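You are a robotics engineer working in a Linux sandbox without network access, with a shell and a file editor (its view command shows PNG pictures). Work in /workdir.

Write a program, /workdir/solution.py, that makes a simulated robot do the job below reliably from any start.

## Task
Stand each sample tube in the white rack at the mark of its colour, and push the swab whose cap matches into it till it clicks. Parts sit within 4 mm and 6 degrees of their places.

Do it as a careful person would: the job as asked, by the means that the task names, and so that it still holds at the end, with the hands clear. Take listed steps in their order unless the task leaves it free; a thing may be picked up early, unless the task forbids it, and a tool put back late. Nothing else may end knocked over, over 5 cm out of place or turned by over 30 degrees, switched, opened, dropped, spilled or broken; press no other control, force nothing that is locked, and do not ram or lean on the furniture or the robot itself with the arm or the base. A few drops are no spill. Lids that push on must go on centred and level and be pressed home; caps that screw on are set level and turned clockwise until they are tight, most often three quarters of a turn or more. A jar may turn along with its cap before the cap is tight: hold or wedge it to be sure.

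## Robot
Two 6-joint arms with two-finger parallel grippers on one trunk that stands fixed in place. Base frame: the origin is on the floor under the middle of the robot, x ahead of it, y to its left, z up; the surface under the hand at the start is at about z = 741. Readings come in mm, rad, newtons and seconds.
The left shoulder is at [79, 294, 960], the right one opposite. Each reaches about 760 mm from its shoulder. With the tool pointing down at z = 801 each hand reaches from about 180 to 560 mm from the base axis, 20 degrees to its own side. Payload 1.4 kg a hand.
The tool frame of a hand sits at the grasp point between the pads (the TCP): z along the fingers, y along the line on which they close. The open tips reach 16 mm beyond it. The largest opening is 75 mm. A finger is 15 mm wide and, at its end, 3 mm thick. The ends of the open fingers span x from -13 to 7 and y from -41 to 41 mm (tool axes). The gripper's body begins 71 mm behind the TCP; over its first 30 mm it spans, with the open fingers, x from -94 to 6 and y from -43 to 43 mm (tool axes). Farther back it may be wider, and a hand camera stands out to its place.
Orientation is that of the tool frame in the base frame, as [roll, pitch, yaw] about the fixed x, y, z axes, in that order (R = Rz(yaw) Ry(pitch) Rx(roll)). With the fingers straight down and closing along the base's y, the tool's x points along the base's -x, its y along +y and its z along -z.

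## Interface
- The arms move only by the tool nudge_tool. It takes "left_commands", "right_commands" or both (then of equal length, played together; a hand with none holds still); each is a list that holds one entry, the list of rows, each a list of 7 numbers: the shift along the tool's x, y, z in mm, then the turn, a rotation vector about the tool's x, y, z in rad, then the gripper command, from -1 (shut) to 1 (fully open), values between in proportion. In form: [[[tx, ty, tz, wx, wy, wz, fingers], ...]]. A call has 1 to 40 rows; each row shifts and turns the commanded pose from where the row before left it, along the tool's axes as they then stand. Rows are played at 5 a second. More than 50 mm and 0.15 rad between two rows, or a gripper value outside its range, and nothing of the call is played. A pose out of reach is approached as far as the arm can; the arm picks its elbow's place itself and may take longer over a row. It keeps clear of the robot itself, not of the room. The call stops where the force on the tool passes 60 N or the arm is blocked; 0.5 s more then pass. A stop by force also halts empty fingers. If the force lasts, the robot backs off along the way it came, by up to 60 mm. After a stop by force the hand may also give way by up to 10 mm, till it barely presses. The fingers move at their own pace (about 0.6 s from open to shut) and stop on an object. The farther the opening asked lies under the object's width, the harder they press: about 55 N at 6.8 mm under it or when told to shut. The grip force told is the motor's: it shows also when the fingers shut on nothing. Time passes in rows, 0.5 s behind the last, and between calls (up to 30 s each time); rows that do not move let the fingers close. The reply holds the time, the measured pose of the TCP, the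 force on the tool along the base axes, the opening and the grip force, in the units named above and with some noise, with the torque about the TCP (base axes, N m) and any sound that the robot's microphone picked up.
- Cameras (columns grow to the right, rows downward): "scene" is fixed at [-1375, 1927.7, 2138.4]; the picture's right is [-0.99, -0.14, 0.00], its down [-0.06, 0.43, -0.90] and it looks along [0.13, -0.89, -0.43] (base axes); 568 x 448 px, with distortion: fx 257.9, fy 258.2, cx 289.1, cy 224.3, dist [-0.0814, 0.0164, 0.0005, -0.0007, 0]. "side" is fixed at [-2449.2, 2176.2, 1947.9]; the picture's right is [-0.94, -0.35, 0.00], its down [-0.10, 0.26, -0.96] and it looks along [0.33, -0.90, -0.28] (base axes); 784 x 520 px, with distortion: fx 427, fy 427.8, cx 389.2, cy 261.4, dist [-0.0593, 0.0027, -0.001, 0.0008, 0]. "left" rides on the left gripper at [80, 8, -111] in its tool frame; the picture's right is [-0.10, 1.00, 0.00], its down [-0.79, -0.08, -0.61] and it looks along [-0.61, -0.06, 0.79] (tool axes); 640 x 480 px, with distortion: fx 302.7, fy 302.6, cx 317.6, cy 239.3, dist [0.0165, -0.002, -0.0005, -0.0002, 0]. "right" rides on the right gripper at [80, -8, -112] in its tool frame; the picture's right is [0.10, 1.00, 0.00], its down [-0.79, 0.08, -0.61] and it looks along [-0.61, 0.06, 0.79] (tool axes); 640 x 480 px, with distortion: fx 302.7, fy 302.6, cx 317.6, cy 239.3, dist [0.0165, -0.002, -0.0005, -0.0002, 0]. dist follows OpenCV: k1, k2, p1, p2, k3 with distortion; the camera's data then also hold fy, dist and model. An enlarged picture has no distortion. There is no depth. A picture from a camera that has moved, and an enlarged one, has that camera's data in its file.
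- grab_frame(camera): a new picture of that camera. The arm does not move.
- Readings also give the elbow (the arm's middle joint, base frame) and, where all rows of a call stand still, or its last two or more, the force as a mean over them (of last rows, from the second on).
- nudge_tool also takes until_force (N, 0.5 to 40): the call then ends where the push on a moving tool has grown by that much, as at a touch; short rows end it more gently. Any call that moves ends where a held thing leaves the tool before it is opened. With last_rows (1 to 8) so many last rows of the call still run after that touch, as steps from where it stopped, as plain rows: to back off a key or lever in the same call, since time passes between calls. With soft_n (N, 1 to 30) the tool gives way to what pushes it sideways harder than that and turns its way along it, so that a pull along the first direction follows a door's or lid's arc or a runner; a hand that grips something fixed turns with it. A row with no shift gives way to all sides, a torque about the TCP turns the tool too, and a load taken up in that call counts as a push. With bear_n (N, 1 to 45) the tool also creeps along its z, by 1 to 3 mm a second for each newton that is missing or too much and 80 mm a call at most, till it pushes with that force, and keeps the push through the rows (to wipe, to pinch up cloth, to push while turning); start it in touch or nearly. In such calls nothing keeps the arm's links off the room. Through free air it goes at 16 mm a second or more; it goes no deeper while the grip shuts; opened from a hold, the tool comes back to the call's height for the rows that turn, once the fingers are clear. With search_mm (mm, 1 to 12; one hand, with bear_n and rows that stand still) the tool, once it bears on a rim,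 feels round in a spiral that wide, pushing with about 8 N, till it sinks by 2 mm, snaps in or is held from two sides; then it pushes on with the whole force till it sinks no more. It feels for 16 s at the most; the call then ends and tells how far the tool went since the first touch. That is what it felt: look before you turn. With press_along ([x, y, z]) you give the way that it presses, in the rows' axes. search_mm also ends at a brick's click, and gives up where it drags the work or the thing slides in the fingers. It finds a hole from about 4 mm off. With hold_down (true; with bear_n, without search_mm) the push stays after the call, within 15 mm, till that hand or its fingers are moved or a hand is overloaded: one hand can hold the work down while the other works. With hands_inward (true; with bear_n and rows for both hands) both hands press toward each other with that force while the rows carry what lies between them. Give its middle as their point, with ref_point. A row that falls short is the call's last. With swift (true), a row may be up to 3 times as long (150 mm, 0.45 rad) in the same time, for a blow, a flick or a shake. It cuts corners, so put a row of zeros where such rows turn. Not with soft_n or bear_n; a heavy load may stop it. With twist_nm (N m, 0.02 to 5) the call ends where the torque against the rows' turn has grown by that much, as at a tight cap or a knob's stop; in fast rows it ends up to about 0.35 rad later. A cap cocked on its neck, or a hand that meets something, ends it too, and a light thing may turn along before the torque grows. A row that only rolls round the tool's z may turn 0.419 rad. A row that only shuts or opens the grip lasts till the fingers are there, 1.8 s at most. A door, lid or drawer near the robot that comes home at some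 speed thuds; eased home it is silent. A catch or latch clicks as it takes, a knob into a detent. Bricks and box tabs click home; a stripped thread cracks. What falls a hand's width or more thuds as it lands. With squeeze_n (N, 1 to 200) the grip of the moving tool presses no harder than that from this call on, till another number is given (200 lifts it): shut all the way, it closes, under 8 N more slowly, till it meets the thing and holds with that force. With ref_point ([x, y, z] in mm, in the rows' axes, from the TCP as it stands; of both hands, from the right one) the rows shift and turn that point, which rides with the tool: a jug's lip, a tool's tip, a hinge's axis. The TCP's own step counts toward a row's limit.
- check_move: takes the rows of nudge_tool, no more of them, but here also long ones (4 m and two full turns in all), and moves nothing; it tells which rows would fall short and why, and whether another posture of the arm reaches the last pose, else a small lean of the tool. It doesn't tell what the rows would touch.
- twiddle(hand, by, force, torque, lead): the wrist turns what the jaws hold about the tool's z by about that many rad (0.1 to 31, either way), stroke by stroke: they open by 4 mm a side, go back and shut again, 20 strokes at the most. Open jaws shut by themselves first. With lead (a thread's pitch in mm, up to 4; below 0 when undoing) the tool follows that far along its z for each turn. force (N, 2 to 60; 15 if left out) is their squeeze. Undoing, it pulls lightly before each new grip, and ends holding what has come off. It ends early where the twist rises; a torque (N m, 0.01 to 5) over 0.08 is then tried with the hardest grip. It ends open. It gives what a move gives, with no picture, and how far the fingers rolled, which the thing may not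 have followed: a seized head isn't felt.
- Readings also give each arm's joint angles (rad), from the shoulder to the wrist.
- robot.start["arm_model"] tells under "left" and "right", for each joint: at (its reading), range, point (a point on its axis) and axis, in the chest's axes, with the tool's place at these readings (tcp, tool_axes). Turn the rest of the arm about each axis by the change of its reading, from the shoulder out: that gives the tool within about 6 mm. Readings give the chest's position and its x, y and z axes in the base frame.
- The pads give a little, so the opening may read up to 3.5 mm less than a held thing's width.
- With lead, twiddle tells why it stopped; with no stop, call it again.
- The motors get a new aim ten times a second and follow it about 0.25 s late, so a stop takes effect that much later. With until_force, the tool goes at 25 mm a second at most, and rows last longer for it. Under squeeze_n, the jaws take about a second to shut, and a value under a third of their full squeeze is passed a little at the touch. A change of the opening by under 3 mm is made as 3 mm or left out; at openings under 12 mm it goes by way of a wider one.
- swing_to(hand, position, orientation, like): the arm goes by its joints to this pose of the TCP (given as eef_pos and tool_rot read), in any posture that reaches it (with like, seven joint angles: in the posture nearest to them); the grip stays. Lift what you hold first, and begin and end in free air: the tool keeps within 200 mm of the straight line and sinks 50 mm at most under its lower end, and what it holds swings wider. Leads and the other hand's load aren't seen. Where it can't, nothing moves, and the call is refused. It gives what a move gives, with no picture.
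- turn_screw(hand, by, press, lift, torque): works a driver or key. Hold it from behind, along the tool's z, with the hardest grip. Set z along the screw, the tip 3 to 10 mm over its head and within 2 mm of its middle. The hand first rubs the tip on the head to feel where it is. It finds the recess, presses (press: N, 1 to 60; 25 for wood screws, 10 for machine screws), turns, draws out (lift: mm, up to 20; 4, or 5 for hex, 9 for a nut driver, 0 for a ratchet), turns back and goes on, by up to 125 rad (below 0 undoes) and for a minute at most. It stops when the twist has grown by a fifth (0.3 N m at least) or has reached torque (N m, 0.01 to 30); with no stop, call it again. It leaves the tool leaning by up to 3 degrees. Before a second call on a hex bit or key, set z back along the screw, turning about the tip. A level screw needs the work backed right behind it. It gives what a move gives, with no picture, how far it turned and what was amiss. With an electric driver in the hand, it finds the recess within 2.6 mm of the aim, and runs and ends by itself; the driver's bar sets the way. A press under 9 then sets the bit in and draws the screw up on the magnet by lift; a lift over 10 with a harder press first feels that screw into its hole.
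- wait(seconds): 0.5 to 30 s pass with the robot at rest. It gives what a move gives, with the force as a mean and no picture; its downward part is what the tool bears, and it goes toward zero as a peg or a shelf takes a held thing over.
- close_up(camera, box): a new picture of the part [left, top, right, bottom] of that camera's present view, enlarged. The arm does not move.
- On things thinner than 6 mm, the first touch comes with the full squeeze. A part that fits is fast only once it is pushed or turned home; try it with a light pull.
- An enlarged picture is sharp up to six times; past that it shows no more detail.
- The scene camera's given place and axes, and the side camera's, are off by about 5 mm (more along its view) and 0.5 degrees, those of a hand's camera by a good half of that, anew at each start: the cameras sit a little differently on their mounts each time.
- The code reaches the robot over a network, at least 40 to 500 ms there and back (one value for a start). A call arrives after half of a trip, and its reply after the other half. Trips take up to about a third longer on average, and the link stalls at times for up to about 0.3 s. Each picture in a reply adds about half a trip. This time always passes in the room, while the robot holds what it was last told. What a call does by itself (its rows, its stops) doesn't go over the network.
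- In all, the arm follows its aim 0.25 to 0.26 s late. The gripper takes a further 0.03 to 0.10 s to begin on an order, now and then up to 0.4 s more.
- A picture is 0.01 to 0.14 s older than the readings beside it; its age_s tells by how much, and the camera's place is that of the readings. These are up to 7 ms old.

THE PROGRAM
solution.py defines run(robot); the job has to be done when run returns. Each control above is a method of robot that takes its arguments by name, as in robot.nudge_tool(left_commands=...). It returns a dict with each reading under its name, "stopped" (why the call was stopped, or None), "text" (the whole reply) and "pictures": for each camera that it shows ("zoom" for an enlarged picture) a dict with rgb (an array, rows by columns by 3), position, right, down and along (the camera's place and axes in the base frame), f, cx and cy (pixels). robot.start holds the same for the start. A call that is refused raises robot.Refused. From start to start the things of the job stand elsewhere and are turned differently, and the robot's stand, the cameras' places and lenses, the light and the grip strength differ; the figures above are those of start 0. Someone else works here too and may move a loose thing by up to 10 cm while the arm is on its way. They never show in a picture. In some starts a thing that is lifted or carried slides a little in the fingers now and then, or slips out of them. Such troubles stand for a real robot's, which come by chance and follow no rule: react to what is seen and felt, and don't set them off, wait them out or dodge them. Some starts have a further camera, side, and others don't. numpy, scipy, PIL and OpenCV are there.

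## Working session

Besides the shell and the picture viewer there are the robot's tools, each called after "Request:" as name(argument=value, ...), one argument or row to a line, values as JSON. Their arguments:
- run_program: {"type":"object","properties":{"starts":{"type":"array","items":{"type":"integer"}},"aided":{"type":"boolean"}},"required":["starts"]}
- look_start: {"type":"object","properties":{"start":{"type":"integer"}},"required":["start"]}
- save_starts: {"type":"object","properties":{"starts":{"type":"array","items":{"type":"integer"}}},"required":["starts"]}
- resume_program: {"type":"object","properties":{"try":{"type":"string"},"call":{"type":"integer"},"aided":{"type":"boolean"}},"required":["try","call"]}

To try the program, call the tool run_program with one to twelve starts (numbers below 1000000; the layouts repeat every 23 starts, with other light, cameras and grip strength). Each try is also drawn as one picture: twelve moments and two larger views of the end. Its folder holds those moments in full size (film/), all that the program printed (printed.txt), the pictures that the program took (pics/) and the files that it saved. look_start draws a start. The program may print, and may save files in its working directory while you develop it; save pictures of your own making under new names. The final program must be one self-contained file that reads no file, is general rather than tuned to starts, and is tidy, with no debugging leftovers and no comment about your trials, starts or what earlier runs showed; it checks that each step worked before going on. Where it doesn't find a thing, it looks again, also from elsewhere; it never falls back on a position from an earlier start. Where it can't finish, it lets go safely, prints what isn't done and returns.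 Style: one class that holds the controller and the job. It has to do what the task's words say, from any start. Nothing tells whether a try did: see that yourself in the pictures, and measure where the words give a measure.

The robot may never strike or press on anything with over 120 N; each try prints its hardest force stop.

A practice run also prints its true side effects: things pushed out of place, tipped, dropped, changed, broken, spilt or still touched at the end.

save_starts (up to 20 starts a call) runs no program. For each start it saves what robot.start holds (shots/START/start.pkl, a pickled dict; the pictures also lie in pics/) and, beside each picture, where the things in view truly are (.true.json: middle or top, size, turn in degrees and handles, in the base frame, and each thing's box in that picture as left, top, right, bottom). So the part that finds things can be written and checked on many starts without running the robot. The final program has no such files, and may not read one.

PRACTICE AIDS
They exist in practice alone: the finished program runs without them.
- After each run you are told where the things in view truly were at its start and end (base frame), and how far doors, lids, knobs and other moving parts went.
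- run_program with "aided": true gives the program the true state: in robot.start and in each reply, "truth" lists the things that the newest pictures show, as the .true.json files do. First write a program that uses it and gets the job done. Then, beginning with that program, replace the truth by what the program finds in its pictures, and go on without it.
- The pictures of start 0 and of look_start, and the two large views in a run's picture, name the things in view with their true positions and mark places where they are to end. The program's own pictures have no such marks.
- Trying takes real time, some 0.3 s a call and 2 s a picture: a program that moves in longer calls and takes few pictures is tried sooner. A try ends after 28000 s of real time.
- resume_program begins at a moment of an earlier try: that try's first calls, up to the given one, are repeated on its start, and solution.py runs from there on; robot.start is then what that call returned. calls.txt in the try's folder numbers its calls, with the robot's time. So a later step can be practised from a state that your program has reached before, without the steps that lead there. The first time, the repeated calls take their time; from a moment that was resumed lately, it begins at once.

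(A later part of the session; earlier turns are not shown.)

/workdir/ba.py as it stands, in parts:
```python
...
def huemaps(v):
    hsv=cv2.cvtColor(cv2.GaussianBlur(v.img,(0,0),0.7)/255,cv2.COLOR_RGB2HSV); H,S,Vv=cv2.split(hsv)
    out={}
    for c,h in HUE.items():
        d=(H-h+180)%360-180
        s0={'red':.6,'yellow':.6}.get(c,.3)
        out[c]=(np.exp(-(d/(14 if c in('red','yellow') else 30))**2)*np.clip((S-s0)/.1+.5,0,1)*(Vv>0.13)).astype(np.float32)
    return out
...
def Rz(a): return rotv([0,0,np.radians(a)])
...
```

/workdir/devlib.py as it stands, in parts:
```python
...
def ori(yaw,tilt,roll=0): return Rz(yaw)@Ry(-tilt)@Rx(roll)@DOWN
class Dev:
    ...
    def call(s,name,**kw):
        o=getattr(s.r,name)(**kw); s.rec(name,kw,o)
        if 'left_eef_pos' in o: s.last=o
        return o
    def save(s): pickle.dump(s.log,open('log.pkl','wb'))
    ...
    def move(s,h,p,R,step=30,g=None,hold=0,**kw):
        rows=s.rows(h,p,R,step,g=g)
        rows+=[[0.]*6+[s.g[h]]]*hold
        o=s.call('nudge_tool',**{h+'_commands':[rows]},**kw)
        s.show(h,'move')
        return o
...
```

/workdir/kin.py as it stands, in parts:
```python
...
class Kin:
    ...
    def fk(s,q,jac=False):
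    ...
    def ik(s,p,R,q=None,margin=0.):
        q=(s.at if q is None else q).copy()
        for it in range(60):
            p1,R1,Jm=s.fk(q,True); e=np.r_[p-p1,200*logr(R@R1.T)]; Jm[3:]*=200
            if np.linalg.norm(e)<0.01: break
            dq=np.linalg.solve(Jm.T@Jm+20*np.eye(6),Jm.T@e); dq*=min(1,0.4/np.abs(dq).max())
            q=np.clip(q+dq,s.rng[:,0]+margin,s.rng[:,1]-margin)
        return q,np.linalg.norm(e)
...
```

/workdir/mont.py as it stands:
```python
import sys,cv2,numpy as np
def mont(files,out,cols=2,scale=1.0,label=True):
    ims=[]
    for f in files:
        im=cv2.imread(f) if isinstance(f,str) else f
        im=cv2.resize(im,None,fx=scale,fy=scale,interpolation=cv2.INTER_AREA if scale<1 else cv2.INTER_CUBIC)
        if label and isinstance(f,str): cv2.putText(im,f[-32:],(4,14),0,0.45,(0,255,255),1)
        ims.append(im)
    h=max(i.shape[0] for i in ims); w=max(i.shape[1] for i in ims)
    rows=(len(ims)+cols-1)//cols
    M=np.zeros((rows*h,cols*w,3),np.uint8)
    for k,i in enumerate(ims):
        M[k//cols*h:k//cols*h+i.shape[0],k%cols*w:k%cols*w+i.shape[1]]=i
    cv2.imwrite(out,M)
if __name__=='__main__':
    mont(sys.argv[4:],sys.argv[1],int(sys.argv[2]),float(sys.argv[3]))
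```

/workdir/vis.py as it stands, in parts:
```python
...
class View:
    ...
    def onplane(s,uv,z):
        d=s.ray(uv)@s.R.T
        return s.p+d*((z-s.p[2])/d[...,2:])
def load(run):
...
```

View /workdir/tmp/m1.png

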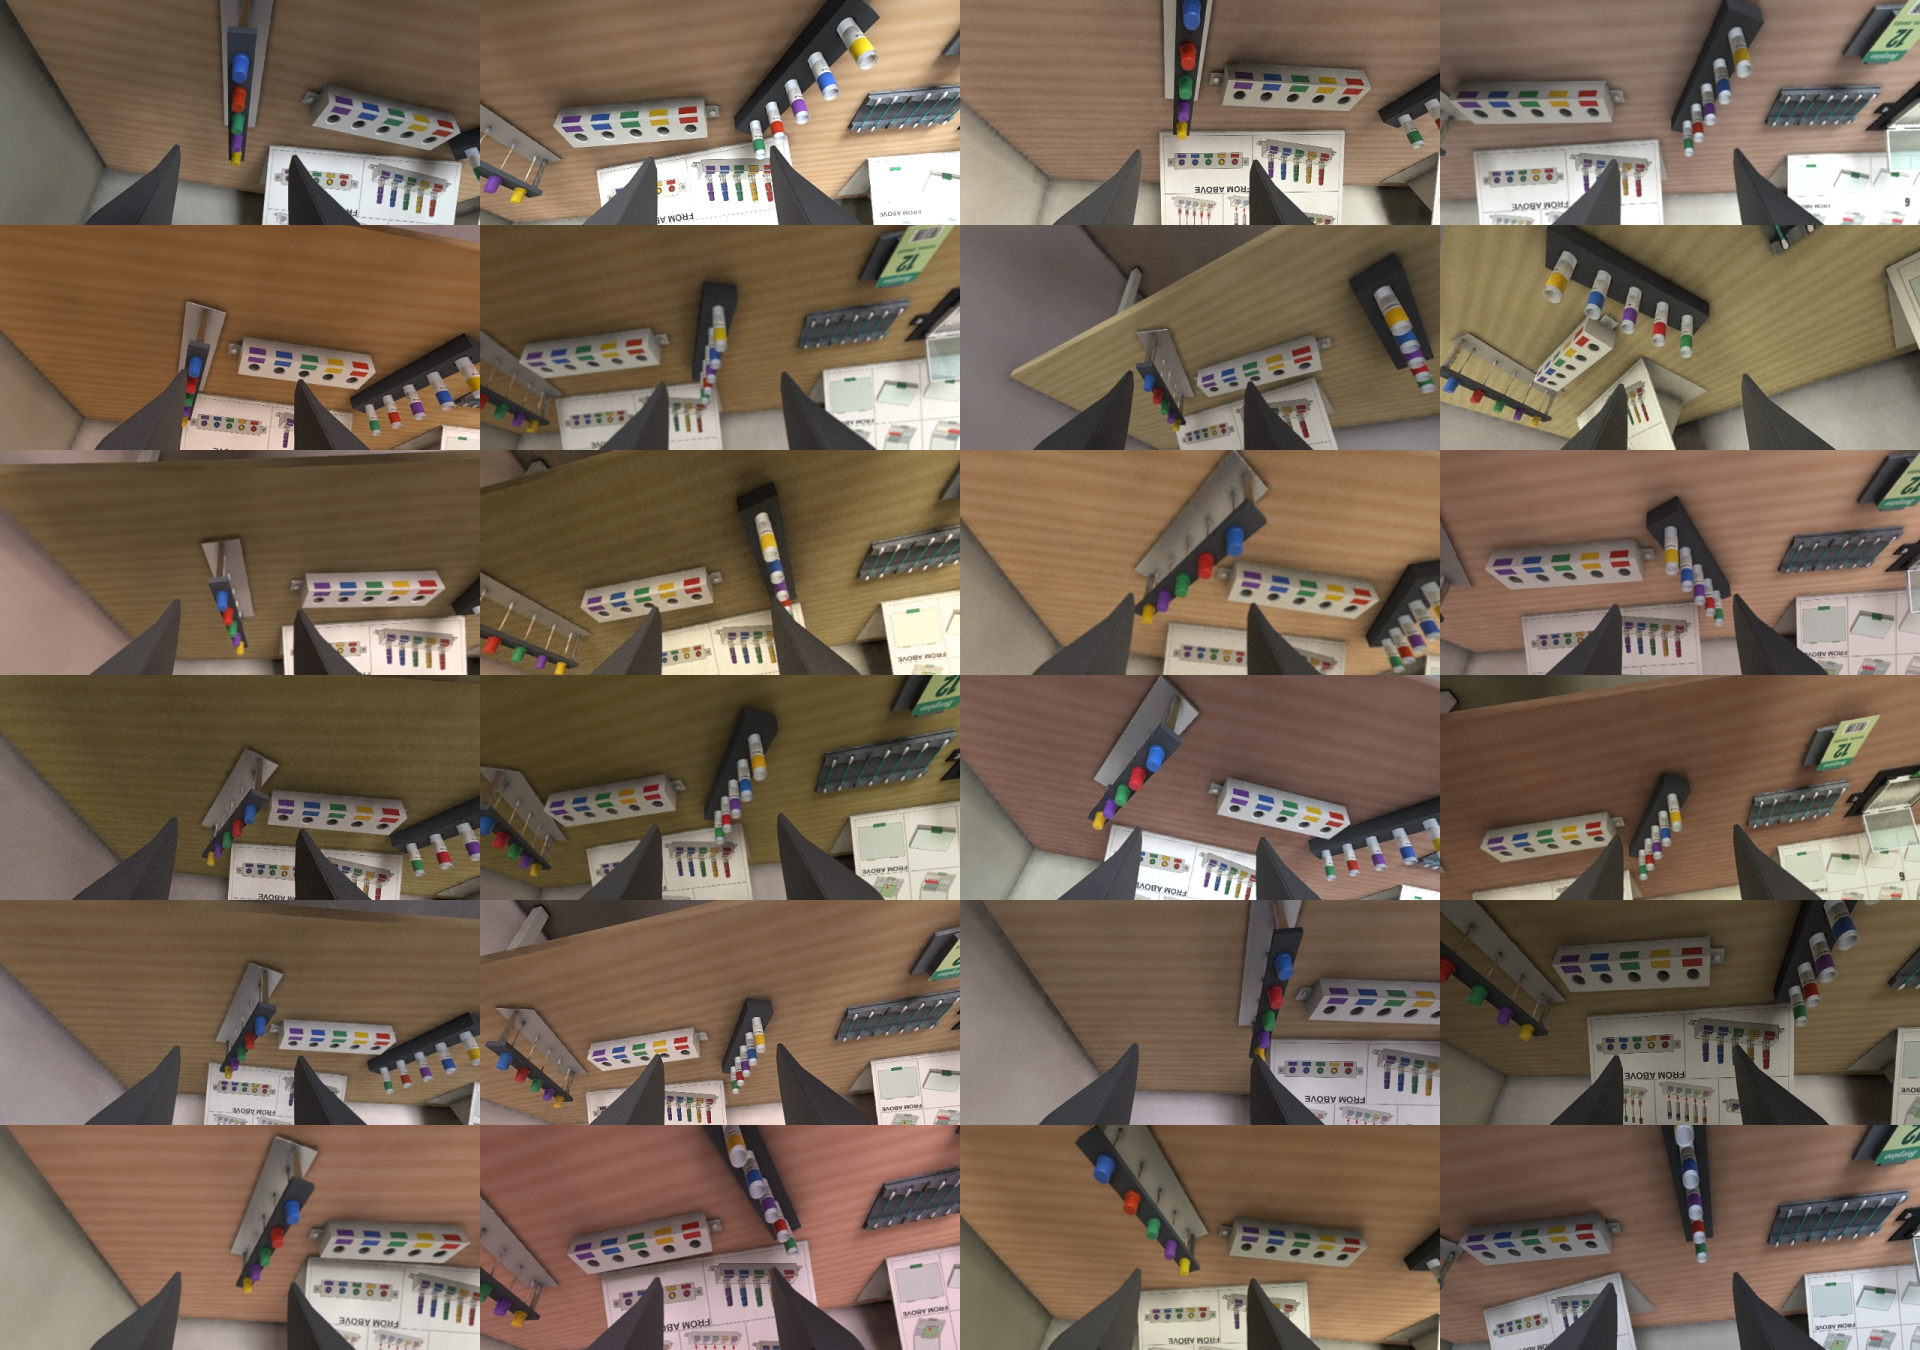

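```bash
cd /workdir; cat > t5.py <<'E'
from ba import *
import json,glob,itertools
T={}
for s in range(12):
    d={}
    for f in glob.glob(f'shots/{s}/pics/*.true.json'):
        for t in json.load(open(f))['things']: d[t['name']]=t
    r,y=d['red banded tube'],d['yellow banded tube']; step=(np.array(r['centre'])-y['centre'])[:2]/3
    zt=r['foot_top_z'][0]-5; sc=np.linalg.norm(step)/42
    T[s]=dict(table=zt,scale=sc,tubes=np.array([np.array(y['centre'][:2])+k*step for k in range(5)]))
SW={0:(320,-192,488,-176),1:(274,-183,434,-198),2:(425,-249,596,-278),3:(494,-245,653,-188),4:(441,-200,606,-161),5:(320,-159,473,-256),6:(438,-170,598,-223),7:(344,-250,478,-343),8:(419,-144,571,-178),9:(309,-99,466,-68),10:(338,-122,500,-152),11:(298,-286,428,-200)}
for s in range(12):
    T[s]['swabs']=np.linspace(SW[s][:2],SW[s][2:],5)
    L,V=load(f'005_start{s+23}'); res=[]
    for v in V:
        m=huemaps(v); B={}
        for c in('green','blue','purple'):
            n,lab,st,ce=cv2.connectedComponentsWithStats((m[c]>.5).astype(np.uint8))
            B[c]=[v.onplane(ce[i],T[s]['table']+38)[:2] for i in range(1,n) if st[i,4]>25]
        best=None
        for p,b,g in itertools.product(B['purple'],B['blue'],B['green']):
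            e=np.linalg.norm(p+g-2*b)+abs(np.linalg.norm(g-p)-90*T[s]['scale'])
            if e<8 and (g-p)[1]>70 and (best is None or g[0]<best[0][0]): best=(g,np.degrees(np.arctan2((g-p)[1],(g-p)[0]))-90)
        if best: res.append([*best[0],best[1]])
    r=np.median(res,0); R=Rz(r[2])[:2,:2]; c=r[:2]+R@[28,0]
    T[s]['holes']=np.array([c+R@[0,45*T[s]['scale']*(k-2)] for k in range(5)]); T[s]['ryaw']=r[2]
    H=T[s]['holes']; print(s,len(res),c,r[2].round(1),'scale',T[s]['scale'].round(3),'L->holes',np.linalg.norm(H-[60,300],axis=1)[[0,4]].round(),'R->holes',np.linalg.norm(H-[60,-300],axis=1)[[0,4]].round(),'L->tubes',np.linalg.norm(T[s]['tubes']-[60,300],axis=1)[[0,4]].round(),'R->swabs',np.linalg.norm(T[s]['swabs']-[60,-300],axis=1)[[0,4]].round(),'L->swabs',np.linalg.norm(T[s]['swabs']-[60,300],axis=1)[[0,4]].round(),'R->tubes',np.linalg.norm(T[s]['tubes']-[60,-300],axis=1)[[0,4]].round())
pickle.dump(T,open('tmp/layouts.pkl','wb'))
E
python3 t5.py
```

```text
0 6 [436.42  50.75] -5.0 scale 1.002 L->holes [501. 416.] R->holes [452. 585.] L->tubes [275. 405.] R->swabs [282. 446.] L->swabs [556. 640.] R->tubes [712. 687.]
1 6 [407.66 -30.04] -1.5 scale 0.954 L->holes [541. 427.] R->holes [391. 499.] L->tubes [274. 430.] R->swabs [244. 388.] L->swabs [528. 623.] R->tubes [637. 664.]
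2 6 [480.14 -44.14] 0.7 scale 1.032 L->holes [607. 489.] R->holes [452. 545.] L->tubes [371. 545.] R->swabs [369. 536.] L->swabs [659. 788.] R->tubes [600. 672.]
3 2 [518.36 -61.1 ] 34.2 scale 1.004 L->holes [670. 498.] R->holes [535. 514.] L->tubes [362. 368.] R->swabs [437. 603.] L->swabs [697. 768.] R->tubes [432. 600.]
4 4 [496.95  54.35] 8.6 scale 1.012 L->holes [562. 451.] R->holes [522. 614.] L->tubes [299. 461.] R->swabs [394. 563.] L->swabs [629. 715.] R->tubes [644. 773.]
5 6 [467.51   9.29] -2.1 scale 1.08 L->holes [560. 454.] R->holes [456. 578.] L->tubes [360. 508.] R->swabs [296. 415.] L->swabs [528. 693.] R->tubes [593. 755.]
6 6 [479.47  -2.38] 5.0 scale 1.004 L->holes [580. 463.] R->holes [475. 565.] L->tubes [330. 496.] R->swabs [400. 543.] L->swabs [603. 750.] R->tubes [638. 684.]
7 3 [481.28 -28.15] -10.1 scale 0.97 L->holes [580. 499.] R->holes [446. 565.] L->tubes [391. 547.] R->swabs [288. 420.] L->swabs [619. 767.] R->tubes [622. 645.]
8 4 [516.68  40.08] 5.0 scale 0.921 L->holes [577. 483.] R->holes [531. 617.] L->tubes [411. 564.] R->swabs [391. 525.] L->swabs [571. 700.] R->tubes [683. 746.]
9 4 [385.09 103.24] 1.7 scale 0.949 L->holes [432. 341.] R->holes [457. 585.] L->tubes [216. 375.] R->swabs [320. 468.] L->swabs [470. 548.] R->tubes [679. 757.]
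10 5 [435.96  67.34] 3.9 scale 0.987 L->holes [499. 397.] R->holes [473. 587.] L->tubes [234. 373.] R->swabs [330. 464.] L->swabs [505. 631.] R->tubes [589. 726.]
11 5 [433.23 -25.41] -0.5 scale 0.926 L->holes [553. 445.] R->holes [419. 518.] L->tubes [226. 371.] R->swabs [238. 381.] L->swabs [632. 621.] R->tubes [561. 649.]
```

```bash
cd /workdir; cat > t6.py <<'E'
from vis import *
exec(open('devlib.py').read().split('class Dev')[0])
st=pickle.load(open('shots/0/start.pkl','rb')); K=Kin(st,'left')
for z in (830,870,935):
    print('z',z)
    for tilt in (-30,-15,0,10,20,30,40,50,60):
        row=[]
        for yaw in (0,20,40,60,80,100,115):
            q=K.at.copy(); R=ori(yaw,tilt); ok=[]
            q,e=K.ik(np.array([450,300,z]),R,q,.03)
            for r in range(380,800,6):
                q1,e=K.ik(np.array([60+r,300,z]),R,q,.03)
                if e<.5 and q1[2]>0.15: ok.append(r); q=q1
                elif ok: break
            row.append(ok[-1] if ok else 0)
        print(tilt,row)
E
python3 t6.py
```

```text
z 830
-30 [0, 0, 0, 404, 470, 536, 578]
-15 [404, 410, 428, 458, 494, 536, 560]
0 [476, 482, 488, 500, 512, 524, 536]
10 [518, 518, 518, 518, 518, 518, 518]
20 [560, 560, 554, 542, 530, 506, 0]
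30 [608, 602, 584, 560, 530, 494, 0]
40 [650, 638, 620, 584, 536, 470, 0]
50 [686, 680, 650, 602, 536, 0, 0]
60 [722, 710, 674, 620, 530, 0, 0]
z 870
-30 [0, 0, 0, 380, 452, 524, 572]
-15 [380, 386, 404, 440, 482, 524, 554]
0 [464, 464, 470, 482, 500, 512, 524]
10 [506, 506, 512, 506, 506, 506, 500]
20 [554, 548, 542, 530, 512, 488, 0]
30 [596, 590, 578, 554, 518, 470, 0]
40 [638, 632, 608, 572, 524, 440, 0]
50 [680, 668, 644, 590, 524, 0, 0]
60 [716, 704, 674, 614, 518, 0, 0]
z 935
-30 [0, 0, 0, 0, 398, 494, 554]
-15 [0, 0, 0, 386, 434, 488, 524]
0 [422, 422, 434, 440, 458, 470, 482]
10 [482, 482, 476, 476, 470, 458, 446]
20 [530, 524, 518, 500, 476, 440, 0]
30 [572, 566, 554, 524, 482, 410, 0]
40 [620, 614, 590, 548, 488, 0, 0]
50 [662, 656, 626, 572, 488, 0, 0]
60 [704, 692, 656, 596, 476, 0, 0]
```

```bash
cd /workdir; cat > e5.py <<'E'
OFF={'left':np.radians([-0.64,1.28,-1.08,1.95,-0.99,-2.79]),'right':np.radians([1,-0.81,1.37,-1.78,1.59,-1.79])}
def run(robot):
    d=Dev(robot)
    def tm(h,p,R,dp=(0,0,0),**kw):
        q,e=d.K[h].ik(np.array(p,float),R,d.qc[h]); p1,R1=d.K[h].fk(q-OFF[h])
        return d.move(h,np.array(p)+dp,R1,hold=5,**kw)
    def shot(h,*z):
        d.call('grab_frame',camera=h)
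        for b in z: d.call('close_up',camera=h,box=b)
    try:
        tm('right',[400,-60,930],ori(0,0))
        tm('left',[330,110,960],ori(-70,50)); shot('left')
        tm('right',[400,-60,930],ori(80,10)); shot('left')
        tm('right',[400,-60,930],ori(80,10),g=-0.1); shot('left')
        tm('right',[400,-60,930],ori(-60,0),g=-1); shot('left'); shot('right',[240,140,400,260])
        tm('right',[330,-190,930],ori(0,25),g=1)
        tm('left',[329,359,900],ori(0,25),g=0); shot('left')
        tm('left',[329,359,828],ori(0,25),(1,0.5,4),step=15); shot('left',[200,80,440,260])
        o=d.move('left',*d.cmd['left'],g=-1,hold=7,squeeze_n=30); print(o['left_gripper_width'],o['left_finger_force']); shot('left',[200,80,440,260])
        o=tm('left',[329,359,920],ori(0,25),(1,0.5,4),step=10); print(o['left_gripper_width'],o['left_finger_force']); shot('left',[200,80,440,260],[280,80,400,170])
        tm('right',[320,-192,920],ori(0,25),g=0); shot('right')
        tm('right',[320,-192,843],ori(0,25),(-3,-1,0),step=15); shot('right',[200,80,440,260])
        o=d.move('right',*d.cmd['right'],g=-1,hold=7,squeeze_n=30); print(o['right_gripper_width'],o['right_finger_force']); shot('right',[200,80,440,260])
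        o=tm('right',[320,-192,950],ori(0,25),(-3,-1,0),step=10); print(o['right_gripper_width'],o['right_finger_force']); shot('right',[200,80,440,260],[260,140,380,230])
        tm('left',[330,90,960],ori(-60,25)); tm('right',[330,-60,960],ori(60,25)); shot('left'); shot('right')
        tm('left',[300,60,960],ori(-30,25)); tm('right',[380,-40,930],ori(0,25)); shot('left',[40,100,300,295])
        tm('left',[380,60,930],ori(0,25)); tm('right',[300,-60,960],ori(30,25)); shot('right',[340,100,600,295])
        o=d.move('right',*d.cmd['right'],g=-1,hold=7,squeeze_n=200); print(o['right_gripper_width'],o['right_finger_force'])
        o=d.move('left',*d.cmd['left'],g=-1,hold=7,squeeze_n=200); print(o['left_gripper_width'],o['left_finger_force']); print([t for t in o['truth'] if t['name'] in('yellow banded tube','blue capped swab')])
    finally: d.save()
E
(echo "QUIET=1"; cat kin.py devlib.py e5.py) > solution.py
```

```text
(no output)
```

Request:
run_program(
  starts=[0],
  aided=true,
)

```text
start 0: the program ran to its end; ended at 79 s after 50 calls; force stops 0; side effects: tube yellow is still touched; sample swab blue is still touched; picture: runs/006_start0/film.png
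truly, at the start (base frame, mm): red banded tube middle [429.0, 282.0, 791.0], turned -128.0 degrees; yellow banded tube middle [329.0, 359.0, 791.0], turned -128.0 degrees; green banded tube middle [463.0, 256.0, 791.0], turned -128.0 degrees; blue banded tube middle [362.0, 334.0, 791.0], turned -128.0 degrees; purple banded tube middle [396.0, 308.0, 791.0], turned -128.0 degrees; red capped swab middle [362.0, -188.0, 800.0], turned -84.0 degrees; yellow capped swab middle [488.0, -176.0, 800.0], turned -84.0 degrees; green capped swab middle [404.0, -184.0, 800.0], turned -84.0 degrees; blue capped swab middle [320.0, -192.0, 800.0], turned -84.0 degrees; purple capped swab middle [446.0, -180.0, 800.0], turned -84.0 degrees; grey tube block middle [396.0, 308.0, 756.0], turned -128.0 degrees; sample swab leaflet middle [645.0, 119.0, 874.0], turned -85.0 degrees; swab stand middle [404.0, -184.0, 783.0], turned -84.0 degrees; teal swab middle [497.0, 455.0, 756.0], turned -5.0 degrees; teal swab middle [499.0, 480.0, 756.0], turned -5.0 degrees; oil stained swab middle [501.0, 506.0, 756.0], turned -5.0 degrees
truly, at the end (base frame, mm): yellow banded tube middle [322.0, 70.0, 907.0], turned -153.0 degrees; green banded tube middle [465.0, 255.0, 791.0], turned -127.0 degrees; red capped swab middle [363.0, -187.0, 800.0], turned -85.0 degrees; yellow capped swab middle [489.0, -176.0, 800.0], turned -85.0 degrees; green capped swab middle [405.0, -183.0, 800.0], turned -85.0 degrees; blue capped swab middle [387.0, -41.0, 883.0], turned -84.0 degrees; purple capped swab middle [447.0, -179.0, 800.0], turned -85.0 degrees; swab stand middle [405.0, -183.0, 783.0], turned -85.0 degrees; grey tube block middle [397.0, 305.0, 756.0], turned -127.0 degrees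; sample swab leaflet middle [645.0, 119.0, 874.0], turned -85.0 degrees
15.7 25.3
15.7 25.4
16.1 27.3
16.1 27.8
16.1 55.5
15.7 54.7
[{'name': 'yellow banded tube', 'centre': [322.0, 70.0, 907.0], 'size': [17.0, 17.0, 90.0], 'yaw': -153.0, 'tilt': 3, 'foot_top_z': [862.0, 953.0]}, {'name': 'blue capped swab', 'centre': [387.0, -41.0, 883.0], 'size': [18.0, 18.0, 104.0], 'yaw': -84.0, 'tilt': 1, 'foot_top_z': [831.0, 935.0]}]
```

```bash
cd /workdir; F=($(ls runs/006_start0/pics/*.png | grep -v 000_)); echo ${#F[@]}; python3 mont.py tmp/m1.png 3 1 ${F[@]:0:9};  python3 mont.py tmp/m2.png 3 1 ${F[@]:9:9}; python3 mont.py tmp/m3.png 3 1 ${F[@]:18:9}
```

```text
28
```

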